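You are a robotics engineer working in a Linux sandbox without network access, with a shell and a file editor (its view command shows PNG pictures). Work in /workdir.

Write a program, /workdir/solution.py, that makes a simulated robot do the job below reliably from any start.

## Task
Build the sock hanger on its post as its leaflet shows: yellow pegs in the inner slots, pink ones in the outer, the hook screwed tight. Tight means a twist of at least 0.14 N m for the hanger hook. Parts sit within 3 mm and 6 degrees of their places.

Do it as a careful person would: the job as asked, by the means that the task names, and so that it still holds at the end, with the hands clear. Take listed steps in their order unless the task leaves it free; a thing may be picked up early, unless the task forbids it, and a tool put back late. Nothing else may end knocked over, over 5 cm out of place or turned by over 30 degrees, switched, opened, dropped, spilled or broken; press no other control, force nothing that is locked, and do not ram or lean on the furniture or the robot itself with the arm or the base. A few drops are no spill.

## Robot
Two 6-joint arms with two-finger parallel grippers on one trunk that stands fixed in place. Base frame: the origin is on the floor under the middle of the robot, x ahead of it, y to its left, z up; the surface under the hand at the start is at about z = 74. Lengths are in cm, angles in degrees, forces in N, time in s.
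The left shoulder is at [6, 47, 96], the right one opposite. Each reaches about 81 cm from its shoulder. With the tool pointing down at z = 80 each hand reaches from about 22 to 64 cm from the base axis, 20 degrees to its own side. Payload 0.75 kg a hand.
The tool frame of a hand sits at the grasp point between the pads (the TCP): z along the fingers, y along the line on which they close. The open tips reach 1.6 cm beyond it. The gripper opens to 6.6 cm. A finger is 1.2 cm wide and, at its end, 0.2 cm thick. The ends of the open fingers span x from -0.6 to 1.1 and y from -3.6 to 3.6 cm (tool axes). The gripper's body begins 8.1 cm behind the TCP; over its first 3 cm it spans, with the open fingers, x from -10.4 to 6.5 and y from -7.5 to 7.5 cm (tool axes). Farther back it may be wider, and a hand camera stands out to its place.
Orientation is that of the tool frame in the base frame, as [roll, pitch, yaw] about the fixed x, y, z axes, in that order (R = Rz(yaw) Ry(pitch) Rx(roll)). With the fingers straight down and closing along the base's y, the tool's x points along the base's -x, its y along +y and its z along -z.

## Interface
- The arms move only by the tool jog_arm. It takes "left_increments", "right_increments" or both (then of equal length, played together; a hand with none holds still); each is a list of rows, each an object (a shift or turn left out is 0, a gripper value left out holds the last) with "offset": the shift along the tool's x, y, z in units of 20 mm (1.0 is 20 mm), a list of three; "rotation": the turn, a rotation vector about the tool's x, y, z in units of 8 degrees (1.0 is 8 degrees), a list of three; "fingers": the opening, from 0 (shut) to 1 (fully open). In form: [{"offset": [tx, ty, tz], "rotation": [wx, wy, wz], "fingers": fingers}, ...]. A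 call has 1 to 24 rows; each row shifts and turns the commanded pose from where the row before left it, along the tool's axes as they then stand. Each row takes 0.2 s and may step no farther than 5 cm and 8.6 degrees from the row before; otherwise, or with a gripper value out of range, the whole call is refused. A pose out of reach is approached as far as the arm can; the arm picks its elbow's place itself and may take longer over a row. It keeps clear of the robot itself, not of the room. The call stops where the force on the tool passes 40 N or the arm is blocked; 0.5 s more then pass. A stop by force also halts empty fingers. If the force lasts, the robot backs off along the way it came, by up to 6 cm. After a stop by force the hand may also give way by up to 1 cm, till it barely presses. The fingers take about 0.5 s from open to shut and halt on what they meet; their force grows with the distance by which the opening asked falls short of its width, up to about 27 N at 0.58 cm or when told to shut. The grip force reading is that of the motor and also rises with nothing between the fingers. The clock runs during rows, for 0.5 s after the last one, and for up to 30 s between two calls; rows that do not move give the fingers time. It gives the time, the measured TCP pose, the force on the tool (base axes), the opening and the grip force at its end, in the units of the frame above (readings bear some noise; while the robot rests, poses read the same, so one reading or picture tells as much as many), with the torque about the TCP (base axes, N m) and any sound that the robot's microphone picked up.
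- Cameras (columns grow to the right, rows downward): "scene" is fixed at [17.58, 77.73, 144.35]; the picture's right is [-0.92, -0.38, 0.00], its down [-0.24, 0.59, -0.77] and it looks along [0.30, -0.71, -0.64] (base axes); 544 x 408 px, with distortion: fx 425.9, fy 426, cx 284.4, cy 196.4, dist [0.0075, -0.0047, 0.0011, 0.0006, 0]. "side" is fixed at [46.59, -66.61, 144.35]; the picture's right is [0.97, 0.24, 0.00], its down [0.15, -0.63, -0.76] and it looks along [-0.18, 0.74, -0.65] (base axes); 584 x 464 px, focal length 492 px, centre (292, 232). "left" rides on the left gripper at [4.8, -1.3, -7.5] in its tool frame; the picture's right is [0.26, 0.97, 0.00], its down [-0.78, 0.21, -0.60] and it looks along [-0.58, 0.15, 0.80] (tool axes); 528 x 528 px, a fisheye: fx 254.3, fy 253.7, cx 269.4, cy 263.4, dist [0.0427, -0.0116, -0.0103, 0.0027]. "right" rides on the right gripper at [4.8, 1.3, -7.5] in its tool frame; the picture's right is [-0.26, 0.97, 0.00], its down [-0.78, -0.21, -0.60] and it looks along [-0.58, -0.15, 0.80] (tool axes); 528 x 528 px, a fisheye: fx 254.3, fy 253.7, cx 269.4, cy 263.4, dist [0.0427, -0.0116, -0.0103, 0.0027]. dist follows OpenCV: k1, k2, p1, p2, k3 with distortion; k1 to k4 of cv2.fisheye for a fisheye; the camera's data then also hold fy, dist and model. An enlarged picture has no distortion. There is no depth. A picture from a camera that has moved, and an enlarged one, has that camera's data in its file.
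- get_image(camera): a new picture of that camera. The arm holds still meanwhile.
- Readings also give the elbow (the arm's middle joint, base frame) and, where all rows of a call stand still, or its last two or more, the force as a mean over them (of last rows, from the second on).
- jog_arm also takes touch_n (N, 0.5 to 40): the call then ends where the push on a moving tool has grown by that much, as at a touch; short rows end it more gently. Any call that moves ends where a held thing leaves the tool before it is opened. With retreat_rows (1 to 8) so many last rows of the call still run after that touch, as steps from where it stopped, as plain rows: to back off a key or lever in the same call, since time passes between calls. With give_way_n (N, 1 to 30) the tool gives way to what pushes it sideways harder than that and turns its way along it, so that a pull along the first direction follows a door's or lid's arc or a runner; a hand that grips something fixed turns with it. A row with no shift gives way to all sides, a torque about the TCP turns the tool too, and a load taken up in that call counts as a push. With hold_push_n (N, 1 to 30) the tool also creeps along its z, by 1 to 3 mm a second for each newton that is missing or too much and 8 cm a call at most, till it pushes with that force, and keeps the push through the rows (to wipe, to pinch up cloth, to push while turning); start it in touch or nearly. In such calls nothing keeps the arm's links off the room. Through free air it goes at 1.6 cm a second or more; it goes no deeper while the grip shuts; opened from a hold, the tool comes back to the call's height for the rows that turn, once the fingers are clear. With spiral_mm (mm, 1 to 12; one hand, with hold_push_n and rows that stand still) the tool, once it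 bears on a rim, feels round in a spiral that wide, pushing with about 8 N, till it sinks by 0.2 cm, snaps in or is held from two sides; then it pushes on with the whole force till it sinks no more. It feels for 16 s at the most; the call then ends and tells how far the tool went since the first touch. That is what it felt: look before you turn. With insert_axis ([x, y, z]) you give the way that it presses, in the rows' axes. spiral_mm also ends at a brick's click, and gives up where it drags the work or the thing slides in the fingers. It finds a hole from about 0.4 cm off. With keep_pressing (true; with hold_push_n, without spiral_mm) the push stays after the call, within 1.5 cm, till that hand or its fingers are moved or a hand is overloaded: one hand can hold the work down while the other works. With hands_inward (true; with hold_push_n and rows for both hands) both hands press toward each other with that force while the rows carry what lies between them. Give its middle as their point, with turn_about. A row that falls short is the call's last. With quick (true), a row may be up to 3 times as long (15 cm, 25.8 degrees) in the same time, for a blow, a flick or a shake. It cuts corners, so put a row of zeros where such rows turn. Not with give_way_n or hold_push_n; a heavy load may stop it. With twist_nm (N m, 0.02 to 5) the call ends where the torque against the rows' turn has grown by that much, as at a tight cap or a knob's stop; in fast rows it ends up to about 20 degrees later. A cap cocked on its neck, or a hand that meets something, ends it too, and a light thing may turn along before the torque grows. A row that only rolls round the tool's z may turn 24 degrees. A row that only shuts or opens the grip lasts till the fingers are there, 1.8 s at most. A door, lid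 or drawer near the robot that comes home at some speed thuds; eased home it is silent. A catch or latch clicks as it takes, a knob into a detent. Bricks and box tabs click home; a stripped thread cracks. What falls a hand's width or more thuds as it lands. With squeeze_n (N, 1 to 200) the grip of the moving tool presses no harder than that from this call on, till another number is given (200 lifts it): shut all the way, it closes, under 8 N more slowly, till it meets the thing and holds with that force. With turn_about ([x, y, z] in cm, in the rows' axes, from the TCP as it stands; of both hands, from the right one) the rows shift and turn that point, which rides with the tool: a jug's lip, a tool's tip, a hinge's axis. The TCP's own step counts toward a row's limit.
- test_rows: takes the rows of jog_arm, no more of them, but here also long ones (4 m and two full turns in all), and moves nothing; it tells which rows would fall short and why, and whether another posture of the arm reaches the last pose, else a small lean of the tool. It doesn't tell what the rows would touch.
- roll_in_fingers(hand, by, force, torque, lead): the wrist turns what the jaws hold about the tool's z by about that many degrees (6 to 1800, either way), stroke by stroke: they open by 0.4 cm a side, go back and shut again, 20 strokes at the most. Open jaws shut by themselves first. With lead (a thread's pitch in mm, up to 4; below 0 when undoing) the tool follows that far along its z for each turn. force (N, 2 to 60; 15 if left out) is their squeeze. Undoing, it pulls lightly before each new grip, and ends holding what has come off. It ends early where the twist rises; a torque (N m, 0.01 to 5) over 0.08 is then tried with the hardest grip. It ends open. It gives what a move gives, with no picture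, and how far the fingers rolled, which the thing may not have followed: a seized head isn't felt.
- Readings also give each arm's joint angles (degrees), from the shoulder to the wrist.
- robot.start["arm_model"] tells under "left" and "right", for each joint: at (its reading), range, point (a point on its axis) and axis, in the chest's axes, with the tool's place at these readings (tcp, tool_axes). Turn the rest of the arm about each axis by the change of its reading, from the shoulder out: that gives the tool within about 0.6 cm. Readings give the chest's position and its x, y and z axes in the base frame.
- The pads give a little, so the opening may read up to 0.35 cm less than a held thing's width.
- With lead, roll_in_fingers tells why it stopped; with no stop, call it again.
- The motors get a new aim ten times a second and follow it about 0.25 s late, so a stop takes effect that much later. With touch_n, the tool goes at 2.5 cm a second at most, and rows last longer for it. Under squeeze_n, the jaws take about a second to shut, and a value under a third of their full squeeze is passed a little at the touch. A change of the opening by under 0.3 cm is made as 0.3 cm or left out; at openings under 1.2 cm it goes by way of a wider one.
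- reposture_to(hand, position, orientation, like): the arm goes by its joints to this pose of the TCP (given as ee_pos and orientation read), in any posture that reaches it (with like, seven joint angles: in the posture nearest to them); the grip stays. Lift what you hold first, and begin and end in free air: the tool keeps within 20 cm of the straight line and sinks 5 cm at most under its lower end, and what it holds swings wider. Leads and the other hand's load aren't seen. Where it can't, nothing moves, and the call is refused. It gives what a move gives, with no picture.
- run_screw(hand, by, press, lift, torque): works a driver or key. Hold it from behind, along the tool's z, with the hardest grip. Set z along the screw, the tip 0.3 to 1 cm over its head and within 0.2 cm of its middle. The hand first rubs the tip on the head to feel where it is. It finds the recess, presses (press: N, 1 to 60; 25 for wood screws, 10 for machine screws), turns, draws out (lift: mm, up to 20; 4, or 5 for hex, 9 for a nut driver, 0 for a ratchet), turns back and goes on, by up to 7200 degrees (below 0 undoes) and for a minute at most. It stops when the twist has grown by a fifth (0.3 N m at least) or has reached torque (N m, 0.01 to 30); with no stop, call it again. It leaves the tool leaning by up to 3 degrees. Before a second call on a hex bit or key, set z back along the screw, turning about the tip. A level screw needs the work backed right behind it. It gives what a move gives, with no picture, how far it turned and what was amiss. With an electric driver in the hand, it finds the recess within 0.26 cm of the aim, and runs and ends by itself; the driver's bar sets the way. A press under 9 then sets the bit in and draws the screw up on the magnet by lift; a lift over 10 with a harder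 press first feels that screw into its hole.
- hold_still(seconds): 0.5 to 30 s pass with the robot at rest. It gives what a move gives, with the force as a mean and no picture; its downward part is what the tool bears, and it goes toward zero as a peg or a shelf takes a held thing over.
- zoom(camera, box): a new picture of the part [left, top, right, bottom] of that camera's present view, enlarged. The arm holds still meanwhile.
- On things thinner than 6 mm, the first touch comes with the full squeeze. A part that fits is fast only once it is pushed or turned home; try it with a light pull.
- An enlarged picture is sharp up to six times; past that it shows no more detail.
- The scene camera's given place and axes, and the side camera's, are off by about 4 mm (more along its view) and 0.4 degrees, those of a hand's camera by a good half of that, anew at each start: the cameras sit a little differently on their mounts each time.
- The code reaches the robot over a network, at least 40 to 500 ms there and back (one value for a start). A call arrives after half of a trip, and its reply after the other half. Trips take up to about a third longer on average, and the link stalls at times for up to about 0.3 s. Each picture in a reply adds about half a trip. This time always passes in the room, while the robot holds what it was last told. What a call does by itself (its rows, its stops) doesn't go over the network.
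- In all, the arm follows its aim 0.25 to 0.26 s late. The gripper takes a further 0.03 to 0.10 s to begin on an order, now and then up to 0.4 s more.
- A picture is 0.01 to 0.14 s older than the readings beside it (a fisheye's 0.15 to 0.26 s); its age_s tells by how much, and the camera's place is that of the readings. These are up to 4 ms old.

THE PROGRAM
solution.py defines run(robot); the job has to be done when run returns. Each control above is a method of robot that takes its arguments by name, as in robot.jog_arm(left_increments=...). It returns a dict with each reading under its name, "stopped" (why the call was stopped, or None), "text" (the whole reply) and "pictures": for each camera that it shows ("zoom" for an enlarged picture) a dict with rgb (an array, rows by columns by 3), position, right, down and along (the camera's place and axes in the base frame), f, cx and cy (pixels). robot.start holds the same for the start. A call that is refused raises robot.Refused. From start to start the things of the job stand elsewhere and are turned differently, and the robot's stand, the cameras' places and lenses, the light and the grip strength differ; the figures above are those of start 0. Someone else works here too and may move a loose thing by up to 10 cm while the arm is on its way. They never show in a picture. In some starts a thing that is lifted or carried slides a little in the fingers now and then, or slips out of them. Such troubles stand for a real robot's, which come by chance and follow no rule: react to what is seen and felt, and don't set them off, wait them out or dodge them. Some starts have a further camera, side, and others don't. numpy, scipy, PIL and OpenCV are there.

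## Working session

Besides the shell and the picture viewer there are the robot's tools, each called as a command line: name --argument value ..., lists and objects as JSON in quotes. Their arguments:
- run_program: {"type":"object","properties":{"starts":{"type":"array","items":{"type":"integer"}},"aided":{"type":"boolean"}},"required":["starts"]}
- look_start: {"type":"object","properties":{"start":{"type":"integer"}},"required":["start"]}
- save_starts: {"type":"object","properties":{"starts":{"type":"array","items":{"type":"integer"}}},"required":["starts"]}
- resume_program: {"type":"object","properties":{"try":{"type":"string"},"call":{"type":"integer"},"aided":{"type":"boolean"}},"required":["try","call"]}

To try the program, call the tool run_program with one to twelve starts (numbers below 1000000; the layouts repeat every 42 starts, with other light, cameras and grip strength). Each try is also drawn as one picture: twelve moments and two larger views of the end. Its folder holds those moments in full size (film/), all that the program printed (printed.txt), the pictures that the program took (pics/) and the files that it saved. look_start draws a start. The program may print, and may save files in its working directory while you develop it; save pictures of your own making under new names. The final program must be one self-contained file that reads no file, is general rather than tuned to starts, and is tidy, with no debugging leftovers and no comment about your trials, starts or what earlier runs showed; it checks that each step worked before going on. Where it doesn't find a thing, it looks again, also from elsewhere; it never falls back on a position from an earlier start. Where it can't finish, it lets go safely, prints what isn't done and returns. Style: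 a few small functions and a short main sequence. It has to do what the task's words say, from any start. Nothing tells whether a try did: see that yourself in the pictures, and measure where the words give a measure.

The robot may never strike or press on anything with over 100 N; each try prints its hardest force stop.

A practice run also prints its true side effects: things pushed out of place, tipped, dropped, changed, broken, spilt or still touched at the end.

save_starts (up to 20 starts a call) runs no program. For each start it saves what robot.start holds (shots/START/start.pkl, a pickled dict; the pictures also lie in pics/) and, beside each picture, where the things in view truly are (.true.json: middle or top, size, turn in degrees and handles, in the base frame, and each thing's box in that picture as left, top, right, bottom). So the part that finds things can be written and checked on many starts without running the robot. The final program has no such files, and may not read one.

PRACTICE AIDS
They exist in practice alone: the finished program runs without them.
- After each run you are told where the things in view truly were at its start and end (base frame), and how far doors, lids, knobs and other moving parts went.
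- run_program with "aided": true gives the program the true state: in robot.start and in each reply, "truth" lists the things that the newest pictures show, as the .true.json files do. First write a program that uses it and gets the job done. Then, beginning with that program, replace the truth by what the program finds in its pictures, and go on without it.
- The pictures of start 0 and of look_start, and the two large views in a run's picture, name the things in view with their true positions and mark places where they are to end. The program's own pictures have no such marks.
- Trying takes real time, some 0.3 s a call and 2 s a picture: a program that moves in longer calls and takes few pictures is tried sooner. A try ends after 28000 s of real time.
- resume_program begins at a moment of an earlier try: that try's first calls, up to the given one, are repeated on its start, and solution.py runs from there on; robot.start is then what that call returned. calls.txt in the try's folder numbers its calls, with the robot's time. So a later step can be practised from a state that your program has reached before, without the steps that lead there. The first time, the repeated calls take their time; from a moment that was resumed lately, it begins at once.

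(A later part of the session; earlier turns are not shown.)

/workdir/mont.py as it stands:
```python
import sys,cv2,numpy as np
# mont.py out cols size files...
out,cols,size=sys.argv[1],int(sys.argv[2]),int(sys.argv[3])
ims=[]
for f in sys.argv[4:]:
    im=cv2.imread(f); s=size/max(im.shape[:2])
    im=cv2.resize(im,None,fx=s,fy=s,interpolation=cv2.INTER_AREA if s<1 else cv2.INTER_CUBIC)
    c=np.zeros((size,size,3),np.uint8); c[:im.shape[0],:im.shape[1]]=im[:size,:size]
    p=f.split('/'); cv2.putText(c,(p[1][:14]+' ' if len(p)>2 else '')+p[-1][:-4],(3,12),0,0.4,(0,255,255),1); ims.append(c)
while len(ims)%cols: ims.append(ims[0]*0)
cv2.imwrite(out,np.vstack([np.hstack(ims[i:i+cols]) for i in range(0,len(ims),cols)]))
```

```bash
cd /workdir; d=$(ls -d runs/* | tail -1); cut -c1-260 $d/printed.txt | grep -v '^pic' | head -60; grep '^pic' $d/printed.txt | head -3; ls $d $d/pics | head -30
```

```text
/workdir/runs/006_start0 ['.link', 'solution.py', 'printed.txt', 'pics'] 2
[{'name': 'hanger arm', 'centre': [53.8, 14.0, 75.5], 'size': [13.7, 2.2, 3.0], 'yaw': -101.0, 'tilt': 9, 'foot_top_z': [72.9, 78.1]}, {'name': 'hanger arm', 'centre': [42.1, 14.5, 75.5], 'size': [13.7, 2.2, 3.0], 'yaw': 168.0, 'tilt': 9, 'foot_top_z': [72.9, 
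right 2.0 cmd [ 35. -35. 105.] err [-0.03 -0.13 -0.13] [-0.1  0.7 -0.1] [3.9, 0.8, 1.8] [-0.01, 0.12, 0.0] [22.1, -8.2, 0.0, 101.4, 0.2, 87.5, 22.2] None 1.25
left 3.8 cmd [40.  6. 95.] err [-0.2  -0.12  0.2 ] [0.4 0.5 0.1] [-4.9, 5.3, -0.9] [0.08, 0.07, -0.01] [50.5, 38.8, 0.0, 52.0, 0.2, 89.8, 50.6] None 1.13
left 4.6 cmd [40.1  6.  95. ] err [-0.14 -0.35  0.27] [-0.1  0.1  0. ] [1.6, -0.9, 0.8] [0.1, 0.11, 0.0] [50.5, 39.0, 0.0, 51.7, 0.2, 89.4, 50.5] None 0.51
left 5.4 cmd [40.2  6.  95. ] err [-0.17 -0.33  0.21] [-0.2  0.  -0.1] [0.7, -0.5, 1.3] [0.08, 0.06, 0.04] [50.5, 39.0, 0.0, 51.7, 0.2, 89.2, 50.4] None 0.51
left 6.2 cmd [40.3  6.  95. ] err [-0.2  -0.26  0.23] [-0.2 -0.   0. ] [-2.2, 1.7, 0.5] [0.01, -0.02, 0.02] [50.4, 39.0, 0.0, 51.7, 0.2, 89.2, 50.3] None 0.66
left 7.0 cmd [40.4  6.  95. ] err [-0.25 -0.21  0.21] [-0.2 -0.   0. ] [-1.4, 1.7, -0.9] [0.0, -0.01, -0.04] [50.3, 39.0, 0.0, 51.7, 0.2, 89.2, 50.2] None 0.46
left 7.7 cmd [40.5  6.  95. ] err [-0.16 -0.12  0.25] [-0.2  0.  -0.1] [-2.8, 2.0, -0.8] [-0.04, -0.03, 0.02] [50.1, 39.1, 0.0, 51.5, 0.2, 89.3, 50.0] None 0.47
left 8.5 cmd [40.4  6.  95. ] err [-0.05 -0.12  0.24] [-0.2 -0.   0. ] [-0.3, -0.9, 1.1] [0.03, 0.02, -0.03] [50.1, 39.1, 0.0, 51.5, 0.2, 89.3, 50.0] None 0.47
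left 9.3 cmd [40.3  6.  95. ] err [ 0.05 -0.12  0.23] [-0.2 -0.   0. ] [-0.3, 1.0, -0.2] [-0.02, -0.07, 0.0] [50.1, 39.1, 0.0, 51.5, 0.2, 89.3, 50.0] None 0.46
left 10.1 cmd [40.2  6.  95. ] err [ 0.15 -0.12  0.23] [-0.2 -0.   0. ] [0.2, 0.2, 0.7] [-0.02, -0.01, 0.03] [50.1, 39.1, 0.0, 51.5, 0.2, 89.3, 50.0] None 0.44
left 10.8 cmd [40.1  6.  95. ] err [ 0.14 -0.01 -0.08] [ 0.2  0.3 -0. ] [2.7, -3.2, 1.5] [0.1, 0.11, 0.0] [50.1, 39.1, 0.0, 52.0, 0.2, 89.2, 50.0] None 0.46
left 11.6 cmd [40.  6. 95.] err [ 0.25 -0.02 -0.12] [ 0.1  0.3 -0. ] [2.6, -3.3, 2.5] [0.08, 0.06, 0.0] [50.1, 39.1, 0.0, 52.1, 0.2, 89.1, 50.0] None 0.63
left 12.5 cmd [40.   6.1 95. ] err [ 0.15  0.   -0.46] [ 0.5  0.6 -0. ] [3.7, -4.4, 1.3] [0.08, 0.08, -0.04] [50.1, 39.2, 0.0, 52.7, 0.2, 88.9, 50.0] None 0.53
left 13.2 cmd [40.   6.2 95. ] err [ 0.09 -0.05 -0.7 ] [ 0.6  0.7 -0. ] [4.4, -5.7, 0.5] [0.13, 0.05, 0.0] [50.1, 39.2, 0.0, 53.2, 0.2, 88.6, 50.0] None 0.50
left 14.0 cmd [40.   6.3 95. ] err [ 0.02 -0.06 -0.95] [ 0.8   0.9  -0.01] [5.1, -6.1, 0.2] [0.1, 0.09, -0.04] [50.1, 39.1, 0.0, 53.7, 0.2, 88.4, 50.0] None 0.51
left 14.8 cmd [40.   6.4 95. ] err [-0.03 -0.08 -1.03] [ 1.    1.   -0.01] [6.2, -6.4, 1.2] [0.07, 0.09, 0.0] [50.1, 39.1, 0.0, 54.0, 0.2, 88.3, 50.0] None 0.51
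left 15.6 cmd [40.   6.5 95. ] err [-0.07 -0.14 -1.01] [ 1.    1.   -0.01] [5.6, -6.5, 0.5] [0.1, 0.06, 0.01] [50.1, 38.9, 0.0, 54.2, 0.2, 88.2, 50.0] None 0.49
left 16.4 cmd [40.   6.4 95. ] err [-0.07 -0.03 -1.  ] [ 1.    1.   -0.01] [5.7, -5.5, 0.8] [0.04, 0.07, -0.01] [50.1, 38.9, 0.0, 54.3, 0.2, 88.2, 50.0] None 0.48
left 17.1 cmd [40.   6.3 95. ] err [-0.07  0.07 -0.99] [ 0.9   1.   -0.01] [2.9, -5.3, 0.4] [0.07, 0.08, -0.01] [50.1, 38.9, 0.0, 54.3, 0.2, 88.2, 50.0] None 0.66
left 17.9 cmd [40.   6.2 95. ] err [-0.09  0.16 -0.96] [ 0.9   0.9  -0.01] [0.0, 0.0, -1.6] [-0.05, -0.03, -0.01] [50.1, 38.8, 0.0, 54.3, 0.2, 88.2, 50.0] None 0.51
left 18.7 cmd [40.   6.1 95. ] err [ 0.02  0.15 -0.69] [ 0.6  0.7 -0. ] [-0.8, 2.8, -2.4] [-0.1, -0.03, -0.04] [50.1, 38.8, 0.0, 53.8, 0.2, 88.3, 50.0] None 0.50
left 19.4 cmd [40.  6. 95.] err [ 0.02  0.19 -0.64] [0.5 0.6 0.1] [-1.9, 2.0, -2.8] [-0.07, -0.05, 0.0] [50.1, 38.8, 0.0, 53.7, 0.2, 88.3, 50.1] None 0.55
left 20.3 cmd [40.   6.  95.1] err [ 0.07  0.13 -0.49] [0.4 0.5 0.1] [-2.4, 3.5, -1.9] [-0.08, -0.09, -0.04] [50.1, 38.8, 0.0, 53.3, 0.2, 88.6, 50.1] None 0.51
left 21.1 cmd [40.   6.  95.2] err [ 0.05  0.14 -0.55] [0.4 0.5 0.1] [-2.4, 2.3, -1.9] [-0.09, -0.09, -0.01] [50.1, 38.8, 0.0, 53.2, 0.2, 88.7, 50.1] None 0.47
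left 21.8 cmd [40.   6.  95.3] err [ 0.04  0.15 -0.64] [0.4 0.5 0.1] [-1.4, 2.1, -1.0] [-0.08, -0.09, -0.02] [50.1, 38.8, 0.0, 53.2, 0.2, 88.7, 50.1] None 0.46
left 22.6 cmd [40.   6.  95.4] err [ 0.    0.15 -0.65] [0.5 0.6 0.1] [-1.9, 2.0, -1.2] [-0.05, -0.08, -0.02] [50.1, 38.8, 0.0, 53.0, 0.2, 89.0, 50.1] None 0.62
left 23.4 cmd [40.   6.  95.5] err [ 0.01  0.17 -0.62] [ 0.5  0.6 -0. ] [-1.2, 1.8, -2.0] [-0.11, -0.03, -0.01] [50.2, 38.7, 0.0, 52.8, 0.2, 89.1, 50.1] None 0.48
left 24.1 cmd [40.   6.  95.4] err [ 0.01  0.16 -0.51] [ 0.4  0.5 -0. ] [-0.2, -0.1, -0.3] [-0.03, -0.01, 0.0] [50.2, 38.7, 0.0, 52.8, 0.2, 89.2, 50.2] None 0.54
left 24.9 cmd [40.   6.  95.3] err [ 0.01  0.15 -0.4 ] [ 0.4  0.5 -0. ] [0.6, 0.4, -1.0] [-0.03, 0.01, -0.01] [50.2, 38.7, 0.0, 52.8, 0.2, 89.2, 50.2] None 0.51
left 25.7 cmd [40.   6.  95.2] err [ 0.01  0.15 -0.29] [ 0.4  0.5 -0. ] [1.0, -0.7, -0.2] [0.07, 0.04, -0.02] [50.2, 38.7, 0.0, 52.8, 0.2, 89.2, 50.2] None 0.50
left 26.5 cmd [40.   6.  95.1] err [ 0.02  0.14 -0.18] [ 0.4  0.5 -0. ] [0.4, -0.7, 0.0] [0.11, 0.08, -0.04] [50.2, 38.7, 0.0, 52.8, 0.2, 89.1, 50.2] None 0.51
left 27.2 cmd [40.  6. 95.] err [ 0.09  0.03 -0.15] [ 0.2  0.3 -0. ] [3.6, -2.5, 1.5] [0.09, 0.05, 0.02] [50.2, 38.7, 0.0, 52.9, 0.2, 88.7, 50.2] None 0.52
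left 28.1 cmd [40.  6. 95.] err [ 0.04  0.09 -0.43] [0.29 0.41 0.1 ] [4.4, -4.5, 2.0] [0.07, 0.11, 0.03] [50.2, 38.8, 0.0, 53.4, 0.2, 88.4, 52.3] None 0.52
left 29.0 cmd [40.  6. 95.] err [ 0.05  0.11 -0.38] [ 0.37  0.43 -0.2 ] [-2.9, 2.5, -1.6] [-0.11, -0.09, 0.0] [50.2, 38.7, 0.0, 53.3, 0.2, 88.5, 53.9] None 0.54
left 29.8 cmd [40.  6. 95.] err [ 0.05  0.1  -0.36] [0.28 0.41 0.7 ] [-1.1, 2.2, -1.2] [-0.03, -0.01, 0.01] [50.2, 38.7, 0.0, 53.3, 0.2, 88.5, 52.8] None 0.55
left 30.7 cmd [40.  6. 95.] err [ 0.05  0.1  -0.35] [0.3 0.4 0.2] [-2.7, 4.0, -1.3] [-0.09, -0.09, 0.03] [50.2, 38.7, 0.0, 53.3, 0.2, 88.5, 50.3] None 0.57
left 31.6 cmd [40.  6. 95.] err [ 0.04  0.09 -0.24] [0.31 0.39 0.4 ] [-3.2, 3.2, -1.8] [-0.09, -0.09, 0.01] [50.2, 38.7, 0.0, 53.1, 0.2, 88.7, 48.5] None 0.52
left 32.5 cmd [40.  6. 95.] err [ 0.04  0.08 -0.22] [0.23 0.39 0.2 ] [-2.0, 3.4, -1.3] [-0.08, -0.07, 0.04] [50.2, 38.7, 0.0, 53.1, 0.2, 88.7, 46.3] None 0.55
left 33.3 cmd [40.  6. 95.] err [ 0.05  0.07 -0.21] [ 0.2  0.4 -0.1] [-1.0, 1.6, -0.4] [0.04, 0.01, 0.04] [50.2, 38.7, 0.0, 53.1, 0.2, 88.7, 50.0] None 0.54
left 35.2 cmd [40.  6. 95.] err [ 0.05  0.06 -0.19] [ 0.21  0.35 -0.2 ] [-1.1, 0.7, -1.5] [-0.02, 0.02, 0.02] [50.2, 38.7, 0.0, 53.0, 0.2, 88.7, 95.0] None 1.12
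left 37.1 cmd [40.  6. 95.] err [ 0.03  0.05 -0.2 ] [ 0.2  0.4 -0.1] [-1.0, 1.4, -1.0] [0.03, 0.03, 0.0] [50.2, 38.7, 0.0, 53.0, 0.2, 88.7, 140.1] None 1.17
left 38.9 cmd [40.  6. 95.] err [ 0.04  0.04 -0.19] [-0.02  0.64 -9.7 ] [-2.0, 2.5, -1.0] [-0.04, -0.07, -0.02] [50.1, 38.7, 0.0, 53.0, 0.5, 88.6, 175.3] None 1.20
left 43.0 cmd [40.  6. 95.] err [ 0.17  0.01 -0.16] [-0.27  0.42 -9.2 ] [-0.6, 1.6, -0.9] [-0.03, -0.1, 0.02] [50.0, 38.7, 0.0, 52.9, 0.5, 88.5, 40.7] None 2.46
left 44.9 cmd [40.  6. 95.] err [ 0.14  0.03 -0.09] [-0.25  0.45 -9.2 ] [1.5, -1.0, 0.7] [0.08, 0.09, -0.01] [50.0, 38.7, 0.0, 52.8, 0.5, 88.7, -4.3] None 1.34
left 46.7 cmd [40.  6. 95.] err [ 0.12  0.06 -0.13] [-0.16  0.52 -9.4 ] [1.6, -1.5, 0.8] [0.1, 0.06, -0.01] [50.0, 38.7, 0.0, 52.9, 0.5, 88.7, -49.4] None 1.18
left 48.7 cmd [40.  6. 95.] err [ 0.14  0.08 -0.03] [-0.11  0.44 -9.7 ] [-1.0, 2.4, -1.8] [-0.04, 0.0, -0.03] [50.0, 38.7, 0.0, 52.7, 0.4, 88.9, -4.8] None 1.21
left 50.6 cmd [40.  6. 95.] err [0.2  0.04 0.26] [-0.17  0.42 -9.7 ] [-0.6, 1.1, 0.7] [0.07, 0.09, -0.01] [50.0, 38.8, 0.0, 52.0, 0.4, 89.4, 40.3] None 1.15
left 51.5 cmd [40.  6. 95.] err [0.2  0.04 0.25] [-0.17  0.42 -9.7 ] [-0.7, 0.9, 0.9] [0.06, 0.12, 0.01] [50.0, 38.8, 0.0, 52.0, 0.4, 89.3, 40.3] None 0.54
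left 52.2 cmd [40.  6. 95.] err [0.2  0.04 0.24] [-0.17  0.42 -9.7 ] [-0.1, -0.3, 1.1] [0.06, 0.08, -0.03] [50.0, 38.8, 0.0, 52.0, 0.4, 89.3, 40.3] None 0.50
left 53.0 cmd [40.  6. 95.] err [0.2  0.04 0.23] [-0.17  0.42 -9.7 ] [-0.5, 0.2, 0.0] [0.05, 0.11, -0.03] [50.0, 38.8, 0.0, 52.0, 0.4, 89.3, 40.3] None 0.51
t: 53.0
left_ee_pos: [40.2, 6.04, 95.23]
left_orientation: [-179.8, -0.4, 170.3]
left_ft_force: [-0.5, 0.2, 0.0]
left_mean force: [-0.23, 0.62, 1.01]
left_moment: [0.05, 0.11, -0.03]
left_grip_width: 6.61
left_grip_force: 0.0
pic 0.6478574275970459
pic 0.5155456066131592
pic 0.5560956001281738
runs/006_start0:
calls.txt
film
film.png
pics
printed.txt
solution.py

runs/006_start0/pics:
000_left.json
000_left.png
000_right.json
000_right.png
000_scene.json
000_scene.png
000_side.json
000_side.png
003_zoom.json
003_zoom.png
016_zoom.json
016_zoom.png
028_zoom.json
028_zoom.png
041_zoom.json
041_zoom.png
043_zoom.json
043_zoom.png
045_zoom.json
045_zoom.png
047_zoom.json
```

```bash
cd /workdir; P=runs/006_start0/pics; ls $P/*zoom.png | wc -l;  python3 mont.py a.png 3 528 $P/003_zoom.png $P/057_zoom.png $P/059_zoom.png $P/063_zoom.png $P/065_zoom.png $P/067_zoom.png 2>&1 || ls $P; cat $P/003_zoom.json
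```

```text
19
[ WARN:0@0.023] global loadsave.cpp:275 findDecoder imread_('runs/006_start0/pics/057_zoom.png'): can't open/read file: check file path/integrity
Traceback (most recent call last):
  File "/workdir/mont.py", line 6, in <module>
    im=cv2.imread(f); s=size/max(im.shape[:2])
                                 ^^^^^^^^
AttributeError: 'NoneType' object has no attribute 'shape'
000_left.json
000_left.png
000_right.json
000_right.png
000_scene.json
000_scene.png
000_side.json
000_side.png
003_zoom.json
003_zoom.png
016_zoom.json
016_zoom.png
028_zoom.json
028_zoom.png
041_zoom.json
041_zoom.png
043_zoom.json
043_zoom.png
045_zoom.json
045_zoom.png
047_zoom.json
047_zoom.png
049_zoom.json
049_zoom.png
051_zoom.json
051_zoom.png
054_zoom.json
054_zoom.png
056_zoom.json
056_zoom.png
058_zoom.json
058_zoom.png
060_zoom.json
060_zoom.png
063_zoom.json
063_zoom.png
065_zoom.json
065_zoom.png
068_zoom.json
068_zoom.png
070_zoom.json
070_zoom.png
072_zoom.json
072_zoom.png
075_zoom.json
075_zoom.png
{"position": [35.11, 4.54, 102.74], "right": [-0.2568, 0.9664, 0.0084], "down": [0.7808, 0.2024, 0.5912], "along": [0.5696, 0.1583, -0.8065], "f": 439.1, "cx": 262.3, "cy": 392.0, "age_s": 0.199}
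```

```bash
cd /workdir; P=runs/006_start0/pics; python3 mont.py a.png 3 528 $P/003_zoom.png $P/056_zoom.png $P/058_zoom.png $P/060_zoom.png $P/068_zoom.png $P/070_zoom.png
```

```text
(no output)
```

View /workdir/a.png

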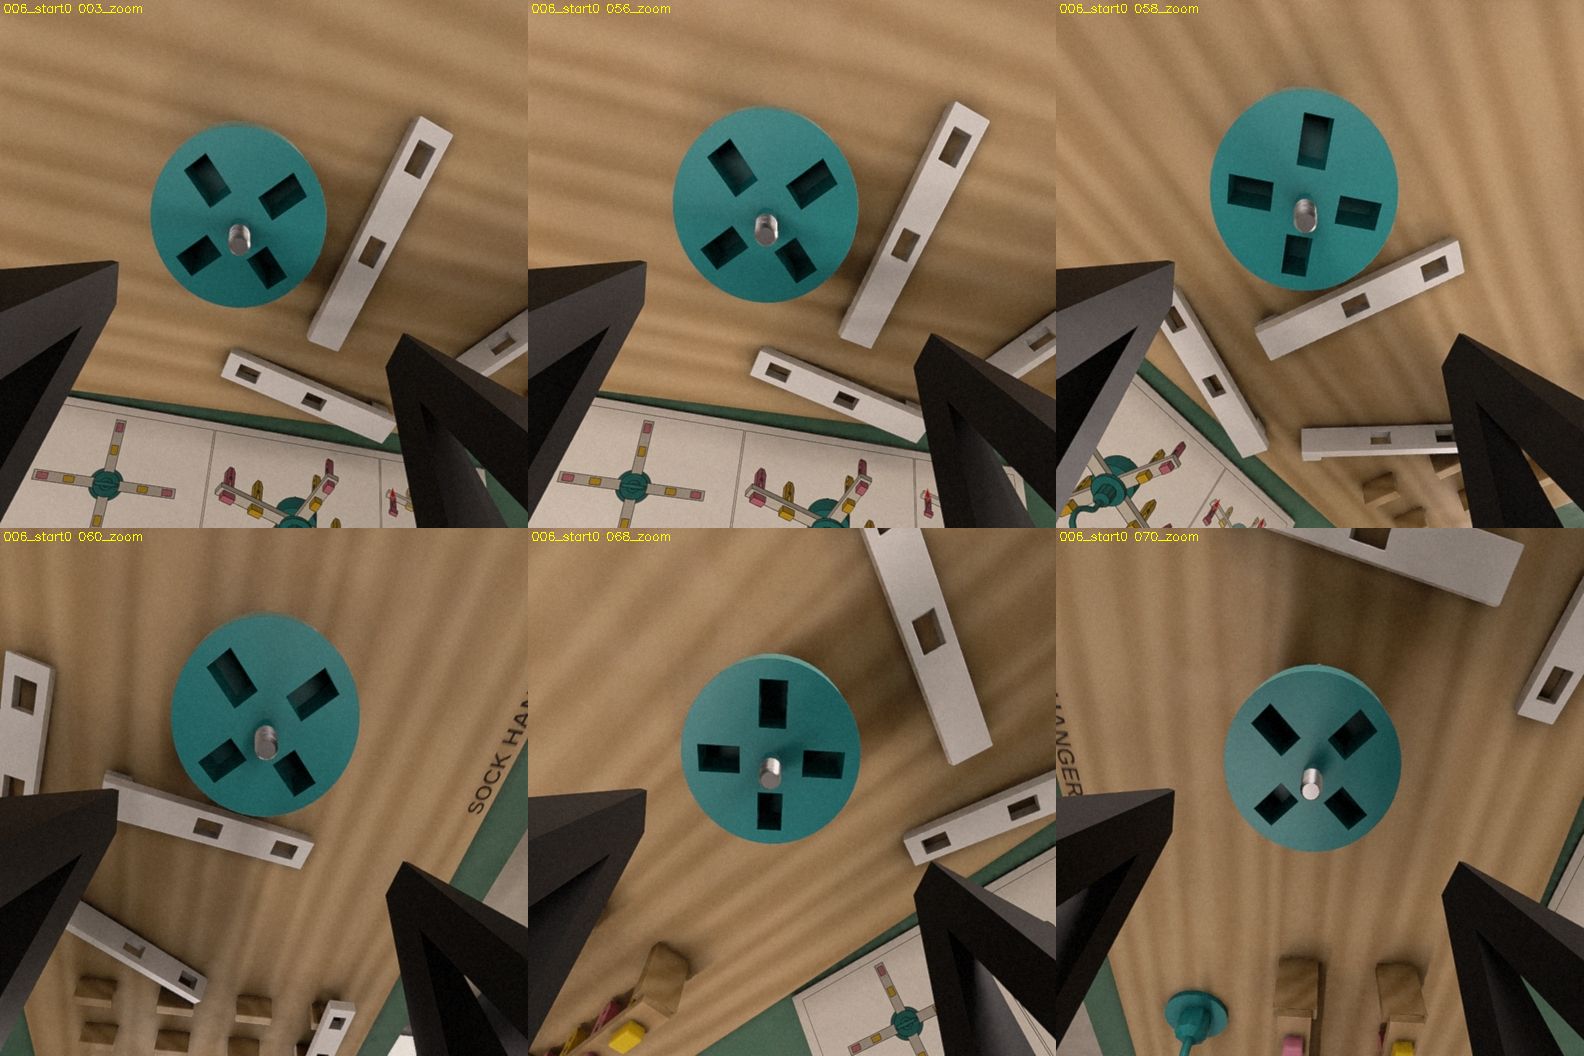

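```bash
cd /workdir; python3 mont.py a.png 6 300 $(for s in $(seq 1 24); do echo shots/$s/pics/000_left.png; done);  python3 mont.py b.png 5 380 $(for s in 1 2 3 4 7 8 13 16 17 21 22 26 34 39 41; do echo shots/$s/pics/000_scene.png; done)
```

```text
(no output)
```

View /workdir/a.png

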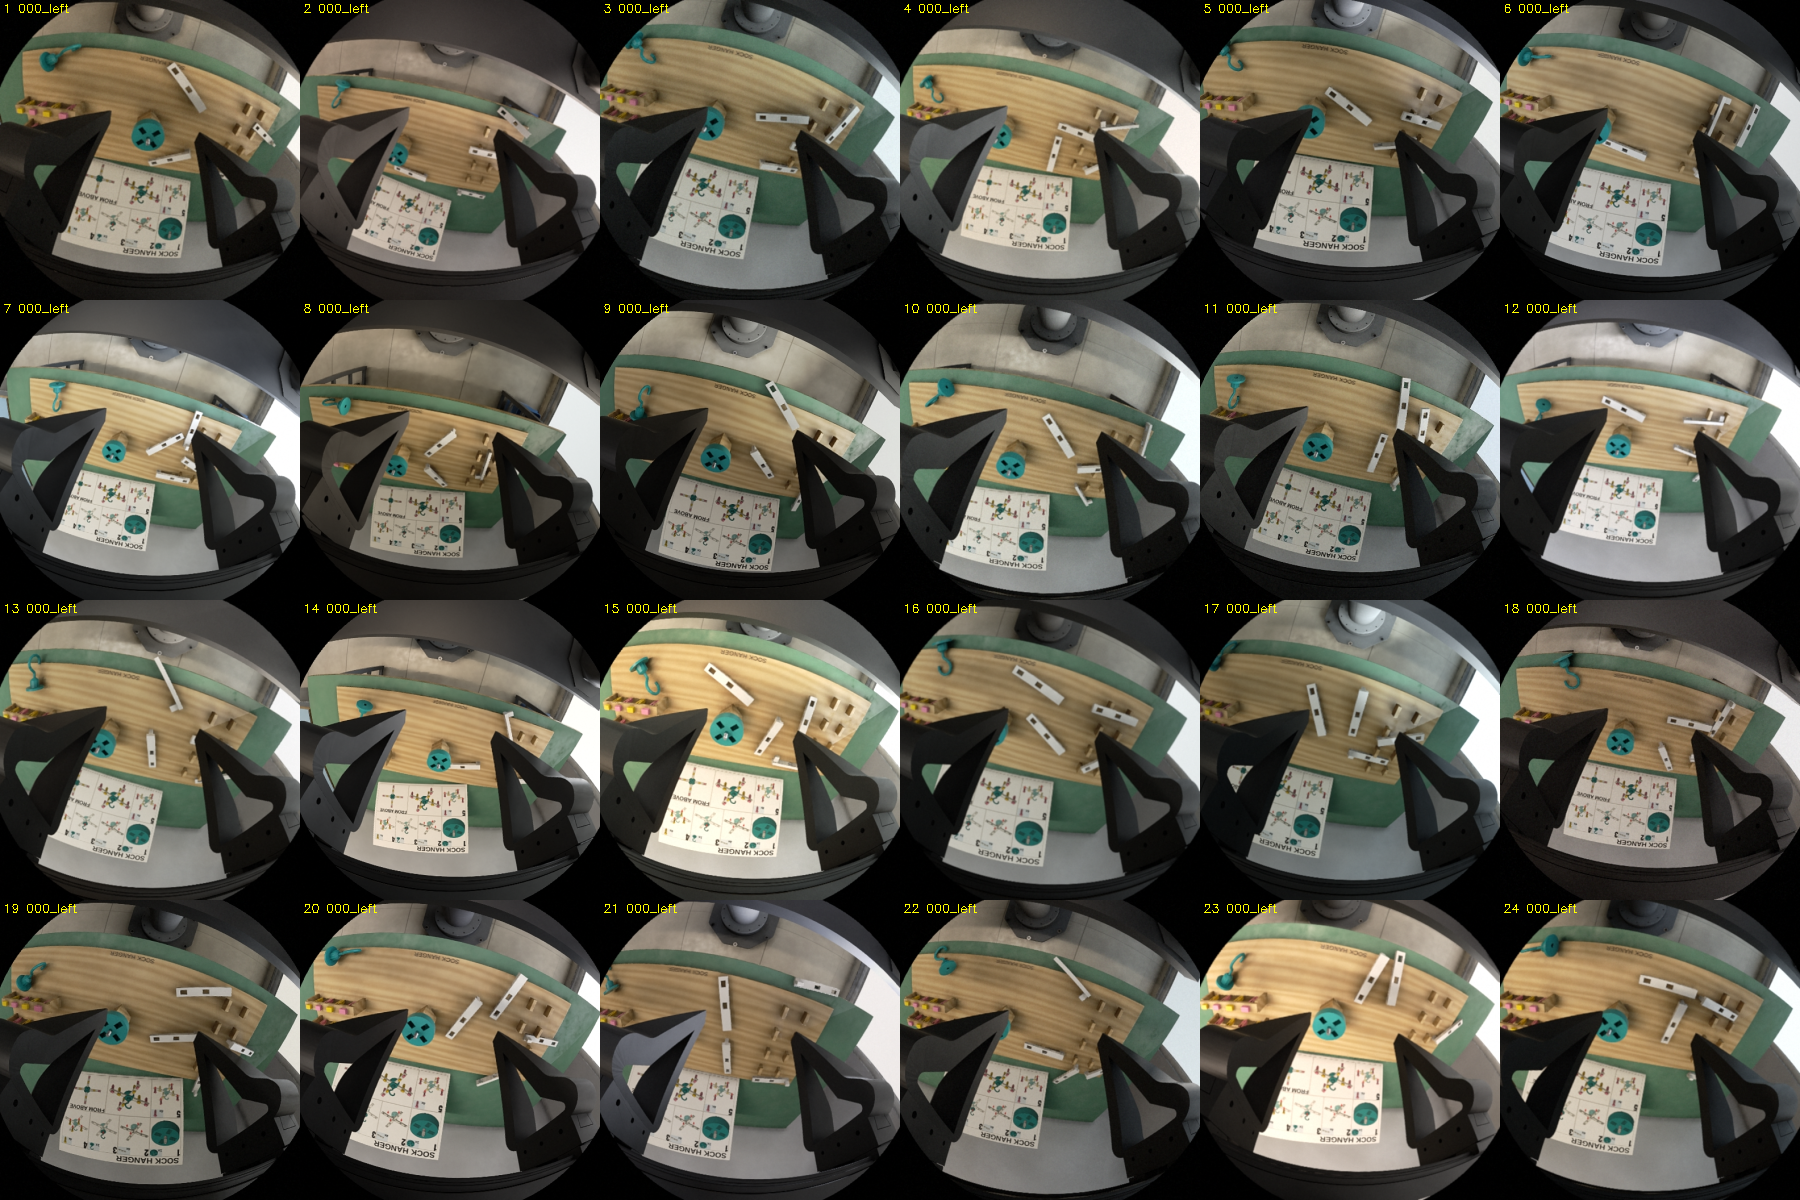

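View /workdir/b.png

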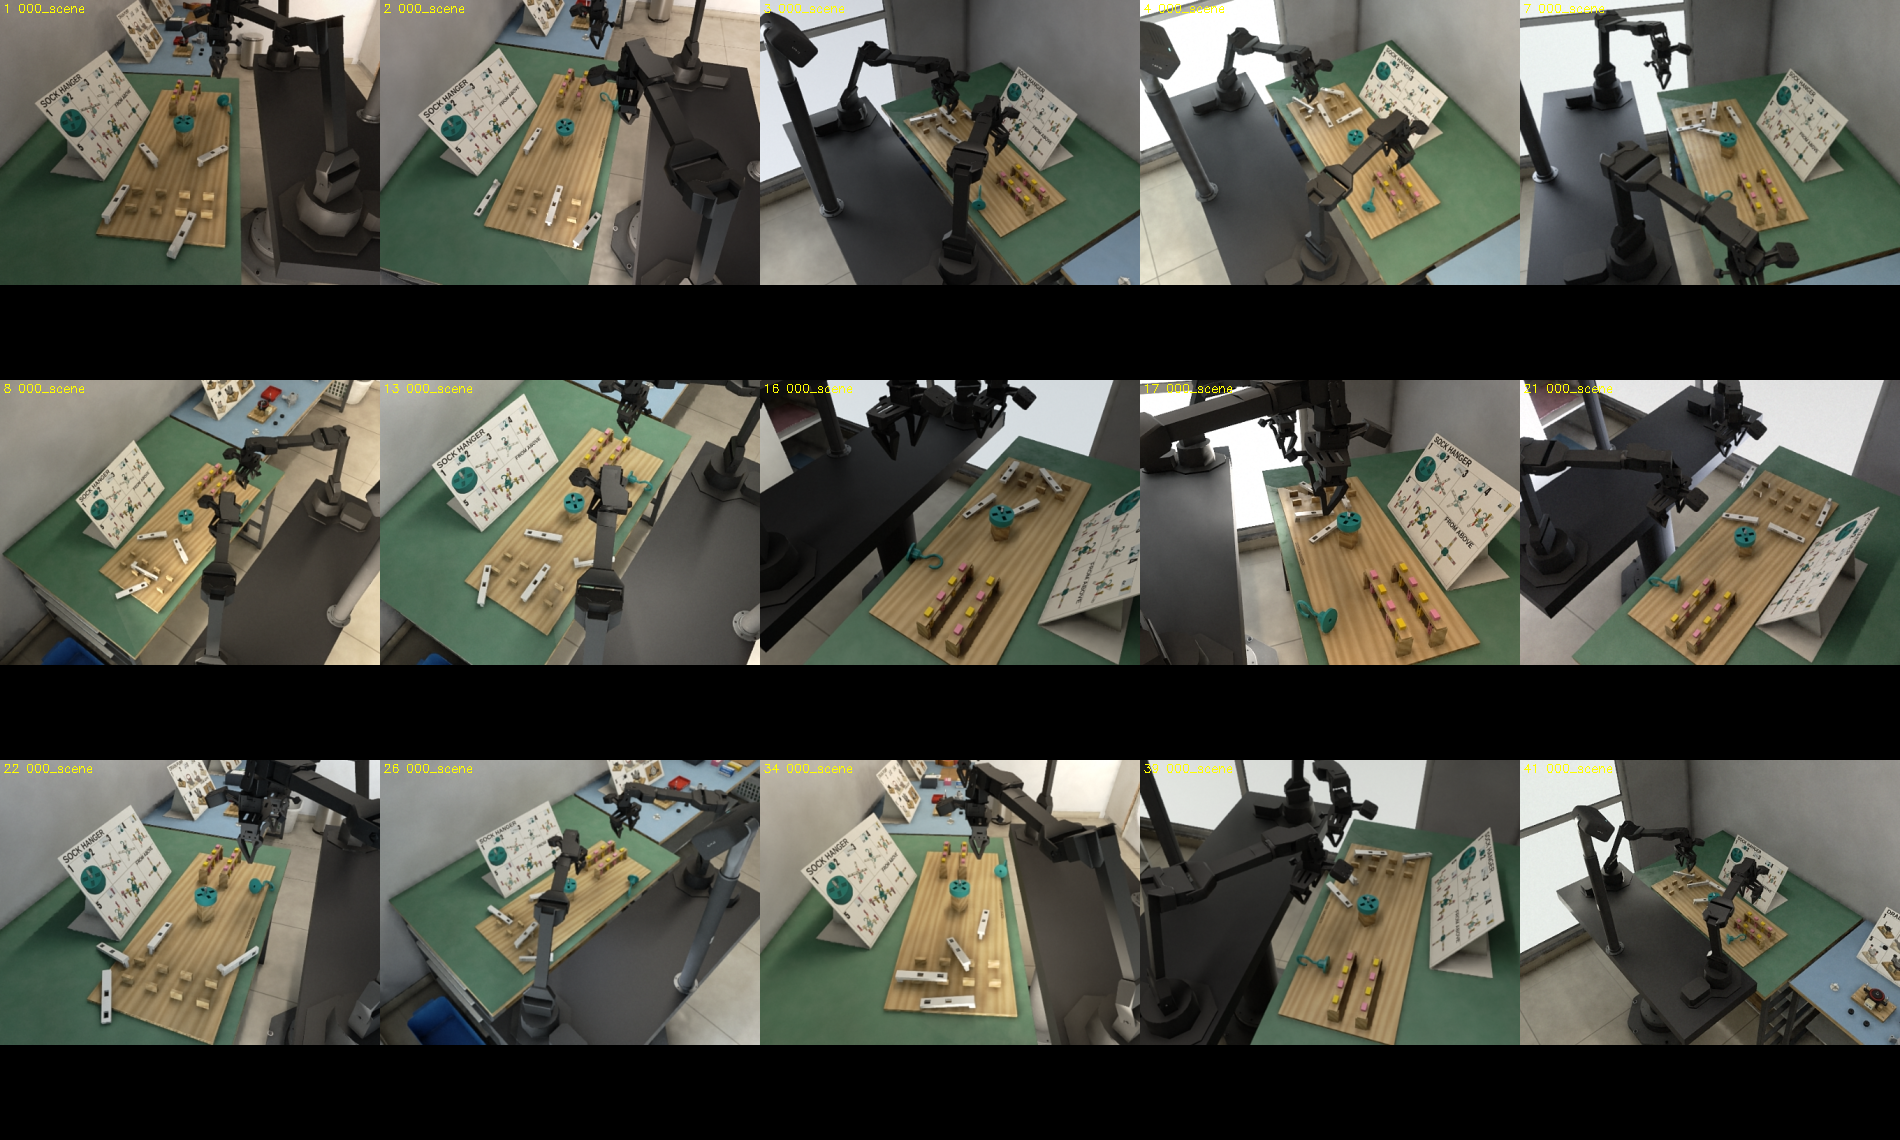

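```bash
cd /workdir; cat > dev/base0.py <<'E'
import numpy as np, cv2, time, os, pickle
from scipy.spatial.transform import Rotation as Rot
np.set_printoptions(precision=2,suppress=True,linewidth=200)
def pose(r,h):
    T=np.eye(4); T[:3,:3]=Rot.from_euler('xyz',r[h+'_orientation'],degrees=True).as_matrix(); T[:3,3]=r[h+'_ee_pos']; return T
def rows(A,B,step=3.0,turn=8.0):
    rv=Rot.from_matrix(A[:3,:3].T@B[:3,:3]).as_rotvec(degrees=True); d=B[:3,3]-A[:3,3]
    n=max(1,int(np.ceil(max(np.linalg.norm(d)/step,np.linalg.norm(rv)/turn))))
    out=[]
    for i in range(n):
        R=A[:3,:3]@Rot.from_rotvec(rv*i/n,degrees=True).as_matrix()
        out.append({'offset':(R.T@d/n/2).tolist(),'rotation':(rv/n/8).tolist()})
    return out
def down(p,yaw=0,pitch=0,roll=0):
    T=np.eye(4);T[:3,:3]=Rot.from_euler('z',yaw,degrees=True).as_matrix()@np.diag([-1.,1,-1])@Rot.from_euler('YX',[pitch,roll],degrees=True).as_matrix();T[:3,3]=p;return T
def tr(x=0,y=0,z=0):
    T=np.eye(4);T[:3,3]=x,y,z;return T
class Bot:
    def __init__(s,robot):
        s.robot=robot; s.r=robot.start; s.cmd={h:pose(s.r,h) for h in('left','right')}; s.log=[]
    def rep(s,h,tag=''):
        r=s.r; M=pose(r,h); B=s.cmd[h]
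        print(h[0],tag,'%.1f'%r['t'],'cmd',B[:3,3],'err',M[:3,3]-B[:3,3],Rot.from_matrix(M[:3,:3]@B[:3,:3].T).as_rotvec(degrees=True),r[h+'_ft_force'],r[h+'_grip_width'],r[h+'_joint angles'],r['stopped'] or '')
    def go(s,h,B,step=3.0,**k):
        rs=rows(s.cmd[h],B,step)
        for i in range(0,len(rs),24):
            s.r=s.robot.jog_arm(**{h+'_increments':rs[i:i+24]},**k)
            if s.r['stopped']: break
        s.cmd[h]=B.copy(); s.rep(h)
        if s.r['stopped']: s.cmd[h]=pose(s.r,h); print(s.r['text'][:400])
        return s.r
    def grip(s,h,w,**k):
        s.r=s.robot.jog_arm(**{h+'_increments':[{'fingers':w/6.6}]},**k); s.rep(h,'grip'); print('   force',s.r[h+'_grip_force'])
    def pic(s,h,box=None,tag=''):
        r=s.robot.zoom(camera=h,box=box) if box else s.robot.get_image(camera=h)
        p=list(r['pictures'].values())[0]
        s.log.append(dict(tag=tag,hand=h,pic=p,r={k:v for k,v in s.r.items() if k!='pictures'},cmd={k:v.copy() for k,v in s.cmd.items()},truth=r.get('truth'),keys=list(r)))
        return p
    def zoom_at(s,h,P,size,tag=''):
        T=pose(s.r,h); sg=1 if h=='left' else -1
        C=np.array([[0.26*sg,0.97,0],[-0.78,0.21*sg,-0.6],[-0.58,0.15*sg,0.8]])
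        q=C@(T[:3,:3].T@(np.array(P)-T[:3,3])-[4.8,-1.3*sg,-7.5]); th=np.arctan2(np.hypot(q[0],q[1]),q[2])
        u=np.array([269,263])+254*th*q[:2]/np.hypot(q[0],q[1]); w=254*size/2/np.linalg.norm(q)
        u=np.clip(u,w,528-w)
        return s.pic(h,[int(u[0]-w),int(u[1]-w),int(u[0]+w),int(u[1]+w)],tag)
    def save(s): pickle.dump(s.log,open('log.pkl','wb'))
E
cat > dev/x2.py <<'E'
def run(robot):
    b=Bot(robot)
    try: body(b)
    finally: b.save()
def body(b):
    L,R='left','right'
    # hook from the side
    b.go(R,down([30,-19,100],0))
    b.zoom_at(R,[30.7,-19,80],14,'hook')
    b.go(R,down([23,-19,92],0,-25)); b.zoom_at(R,[30.7,-19,80],14,'hook')
    b.go(R,down([24,-26,90],45,-35)); b.zoom_at(R,[30.7,-19,80],14,'hook')
    b.go(R,down([30,-29,88],80,-45)); b.zoom_at(R,[30.7,-19,80],14,'hook')
    b.go(R,down([30,-29,98],80,0))
    # peg
    b.go(R,down([39.7,-20,90],90)); b.zoom_at(R,[39.7,-20,82],12,'rack'); b.pic(R,None,'rack')
    b.grip(R,3.5)
    b.go(R,down([39.7,-20,85.5],90)); b.zoom_at(R,[39.7,-20,82],8,'rack')
    b.go(R,down([39.7,-20,81],90),step=0.5,touch_n=8); b.zoom_at(R,[39.7,-20,82],8,'rack')
    b.go(R,b.cmd[R]@tr(z=-0.3)); b.grip(R,0); b.zoom_at(R,[39.7,-20,82],8,'pegheld')
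    b.go(R,b.cmd[R]@tr(z=-9),step=1); b.pic(R,[190,110,370,290],'pegheld'); b.pic(R,None,'pegheld')
    b.zoom_at(R,[39.7,-20,81],8,'rackslot')
    b.go(L,down([36,20,100],-90))
    b.go(R,down([40,-8,104],90))
    b.go(L,down([40,4,99],-90,-70)); b.zoom_at(L,[40,-8,100],10,'pegside')
    for y in (45,0,-30):
        b.go(R,down([40,-8,104],y)); b.zoom_at(L,[40,-8,100],10,'pegside')
    b.go(R,down([40,-30,104],0))
    b.go(L,down([40,18,92],-90,-50)); b.zoom_at(L,[40,6,84],10,'hub')
    b.go(L,down([40,13,92],-90,-20)); b.zoom_at(L,[40,6,84],10,'hub')
    b.go(L,down([40,6,91],-90,0)); b.zoom_at(L,[40,6,84],10,'hub')
    b.go(L,down([40,20,100],-90,0))
    b.go(L,down([29.2,35.4,88],-90,0)); b.zoom_at(L,[29.2,35.4,78],16,'arm')
    b.grip(L,4.5)
    b.go(L,down([29.2,37,81],-90,0)); b.zoom_at(L,[29.2,35.4,78],16,'arm')
    b.go(L,down([29.2,37,78.4],-90,0),step=0.5,touch_n=8); b.grip(L,0); b.pic(L,None,'armheld')
    b.go(L,b.cmd[L]@tr(z=-20)); b.pic(L,None,'armheld')
    b.go(R,down([40,-14,100],90,-80))
    for y,ro in ((-90,0),(-45,0),(0,0),(0,40),(0,70),(45,0),(90,0)):
        b.go(L,down([40,3,104],y,0,ro)); b.zoom_at(R,[40,3,103],17,'armside')
E
cat dev/base0.py dev/x2.py > solution.py; python3 -c "
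from solution import *
print(down([0,0,0],0,-30)[:3,:3]); print(down([0,0,0],0,0,30)[:3,:3])"
```

```text
[[-0.87  0.    0.5 ]
 [ 0.    1.    0.  ]
 [-0.5   0.   -0.87]]
[[-1.    0.    0.  ]
 [ 0.    0.87 -0.5 ]
 [ 0.   -0.5  -0.87]]
```

run_program --starts '[0]' --aided true

```text
start 0: the program ran to its end; ended at 69 s after 67 calls; force stops 0; side effects: hanger hook is still touched; picture: runs/007_start0/film.png
truly, at the start (base frame, cm): hanger arm middle [53.8, 14.0, 75.5], turned -101.0 degrees; hanger arm middle [42.1, 14.5, 75.5], turned 168.0 degrees; hanger arm middle [47.4, 27.7, 75.8], turned 146.0 degrees; hanger arm middle [29.2, 35.4, 76.8], turned -90.0 degrees; yellow peg middle [47.7, -15.0, 79.0], turned -90.0 degrees; yellow peg middle [47.7, -25.0, 79.0], turned -90.0 degrees; yellow peg middle [39.7, -30.0, 79.0], turned -90.0 degrees; yellow peg middle [39.7, -20.0, 79.0], turned -90.0 degrees; pink peg middle [47.7, -20.0, 79.0], turned -90.0 degrees; pink peg middle [47.7, -30.0, 79.0], turned -90.0 degrees; pink peg middle [39.7, -15.0, 79.0], turned -90.0 degrees; pink peg middle [39.7, -25.0, 79.0], turned -90.0 degrees; hanger hook middle [30.7, -19.0, 80.0], turned -90.0 degrees; hanger hub middle [40.2, 6.0, 83.4], turned -45.0 degrees; sock hanger board middle [40.7, 6.0, 77.8], turned -90.0 degrees
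truly, at the end (base frame, cm): hanger arm middle [58.4, 62.3, 75.5], turned -157.0 degrees; hanger arm middle [41.4, 34.0, 75.5], turned 174.0 degrees; hanger arm middle [46.4, 37.4, 76.0], turned -179.0 degrees; hanger arm middle [28.5, 50.4, 76.2], turned -89.0 degrees; yellow peg middle [49.4, -9.4, 79.0], turned -90.0 degrees; yellow peg middle [49.9, -19.4, 79.0], turned -87.0 degrees; yellow peg middle [42.2, -24.8, 79.0], turned -86.0 degrees; yellow peg middle [41.7, -14.7, 79.0], turned -85.0 degrees; pink peg middle [49.7, -14.4, 79.0], turned -87.0 degrees; pink peg middle [50.2, -24.4, 79.0], turned -86.0 degrees; pink peg middle [41.5, -9.8, 79.0], turned -87.0 degrees; pink peg middle [41.9, -19.8, 79.0], turned -88.0 degrees; hanger hook middle [39.8, 5.0, 101.0], turned -152.0 degrees; hanger hub middle [41.0, 11.2, 83.4], turned -42.0 degrees; sock hanger board middle [41.4, 11.3, 77.8], turned -87.0 degrees; sock hanger leaflet middle [71.1, 12.0, 87.3], turned -86.0 degrees
.1, 88.1, 26.9] 
l  35.7 cmd [40. 18. 92.] err [ 0.24 -0.27  0.66] [-0.01 -0.77 -0.18] [0.5, -1.0, 1.0] 6.61 [22.3, 13.9, 0.0, 113.3, 64.8, 51.3, -110.9] 
l  37.2 cmd [40. 13. 92.] err [-0.06  0.01  0.21] [-0.7   0.09  0.27] [-3.1, 2.0, -0.7] 6.61 [38.4, 19.4, 0.0, 93.0, 19.4, 56.0, -60.6] 
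l  38.4 cmd [40.  6. 91.] err [-0.17  0.1   0.23] [-0.4  0.1 -0.2] [-2.9, 4.0, 0.1] 6.61 [50.3, 38.6, 0.0, 60.0, 0.3, 81.1, -40.0] 
l  40.3 cmd [ 40.  20. 100.] err [ 0.26 -0.31 -0.74] [0.2 0.3 0.1] [4.6, -2.3, 0.0] 6.61 [38.5, 16.4, 0.0, 81.0, 0.0, 83.0, -51.4] 
l  42.5 cmd [29.2 35.4 88. ] err [ 0.12 -0.55 -0.24] [-0.2  0.3 -0.2] [2.1, -1.7, -1.3] 6.61 [27.3, -5.8, 0.0, 134.4, 0.3, 51.6, -63.1] 
l grip 43.5 cmd [29.2 35.4 88. ] err [ 0.05 -0.45 -0.27] [-0.4  0.2 -0.1] [3.8, -1.2, 0.1] 4.49 [27.1, -6.0, 0.0, 134.7, 0.5, 51.4, -63.3] 
   force 0.1
l  44.7 cmd [29.2 37.  81. ] err [ 0.25 -0.51  0.47] [-0.7 -0.7  0. ] [-0.1, -0.2, 1.4] 4.49 [23.9, 3.2, 0.0, 140.5, 0.5, 35.3, -66.6] 
l  46.5 cmd [29.2 37.  78.4] err [ 0.31 -0.53  0.47] [-0.7 -0.7  0. ] [1.0, 0.0, 2.1] 4.49 [23.9, 8.6, 0.0, 141.2, 0.7, 29.3, -66.7] 
l grip 47.7 cmd [29.2 37.  78.4] err [ 0.46 -0.55  0.43] [-0.9  -0.8  -0.09] [1.9, -0.3, 6.2] 0.7 [23.6, 8.8, 0.0, 141.1, 1.0, 29.1, -67.4] 
   force 27.6
l  49.8 cmd [29.2 37.  98.4] err [-0.23 -0.32 -0.34] [-0.3  0.6 -0.2] [-0.2, -0.4, -2.4] 0.7 [23.7, -17.8, 0.0, 123.9, 0.5, 74.3, -66.7] 
r  53.6 cmd [ 40. -14. 100.] err [-0.11 -0.21 -0.12] [-1.37  0.87 -0.18] [-3.6, -1.1, 1.2] 0.0 [21.3, 15.2, 0.0, 115.5, 95.1, 66.5, -128.7] 
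l  56.8 cmd [ 40.   3. 104.] err [-0.49  1.68 -0.25] [-0.5 -0.3 -0.2] [-1.8, 2.9, -1.4] 0.7 [51.6, 48.7, 0.0, 16.9, 0.0, 113.9, -38.6] 
l  58.7 cmd [ 40.   3. 104.] err [-0.53  1.73 -1.84] [ 1.06  0.78 -0.  ] [5.2, -6.3, 0.4] 0.7 [51.6, 47.9, 0.0, 21.8, -0.1, 111.7, 6.6] 
l  60.6 cmd [ 40.   3. 104.] err [-0.64  1.91 -0.39] [ 0.1 -0.1 -0.2] [-2.2, 3.1, -0.7] 0.7 [51.6, 47.0, 0.0, 20.5, -0.1, 112.6, 51.4] 
l  62.3 cmd [ 40.   3. 104.] err [-0.45  1.76 -1.28] [ 1.   0.3 -0.4] [3.7, -4.4, 0.7] 0.7 [41.4, 18.6, 0.0, 79.6, 33.9, 58.9, 29.1] 
l  63.8 cmd [ 40.   3. 104.] err [-0.54  1.82 -1.04] [0.9 0.2 0.1] [2.3, -2.4, -0.9] 0.7 [35.1, 15.9, 0.0, 100.1, 83.6, 50.3, -16.8] 
l  66.7 cmd [ 40.   3. 104.] err [-0.54  1.94 -0.16] [-0.28 -0.28  0.  ] [-3.6, 3.9, -1.8] 0.7 [51.5, 46.7, 0.0, 20.6, 0.0, 112.3, 96.5] 
l  68.6 cmd [ 40.   3. 104.] err [-0.46  1.85 -1.6 ] [1.   0.7  0.01] [5.8, -6.6, 1.3] 0.7 [51.5, 47.8, 0.0, 21.4, 0.0, 111.9, 141.5]
```

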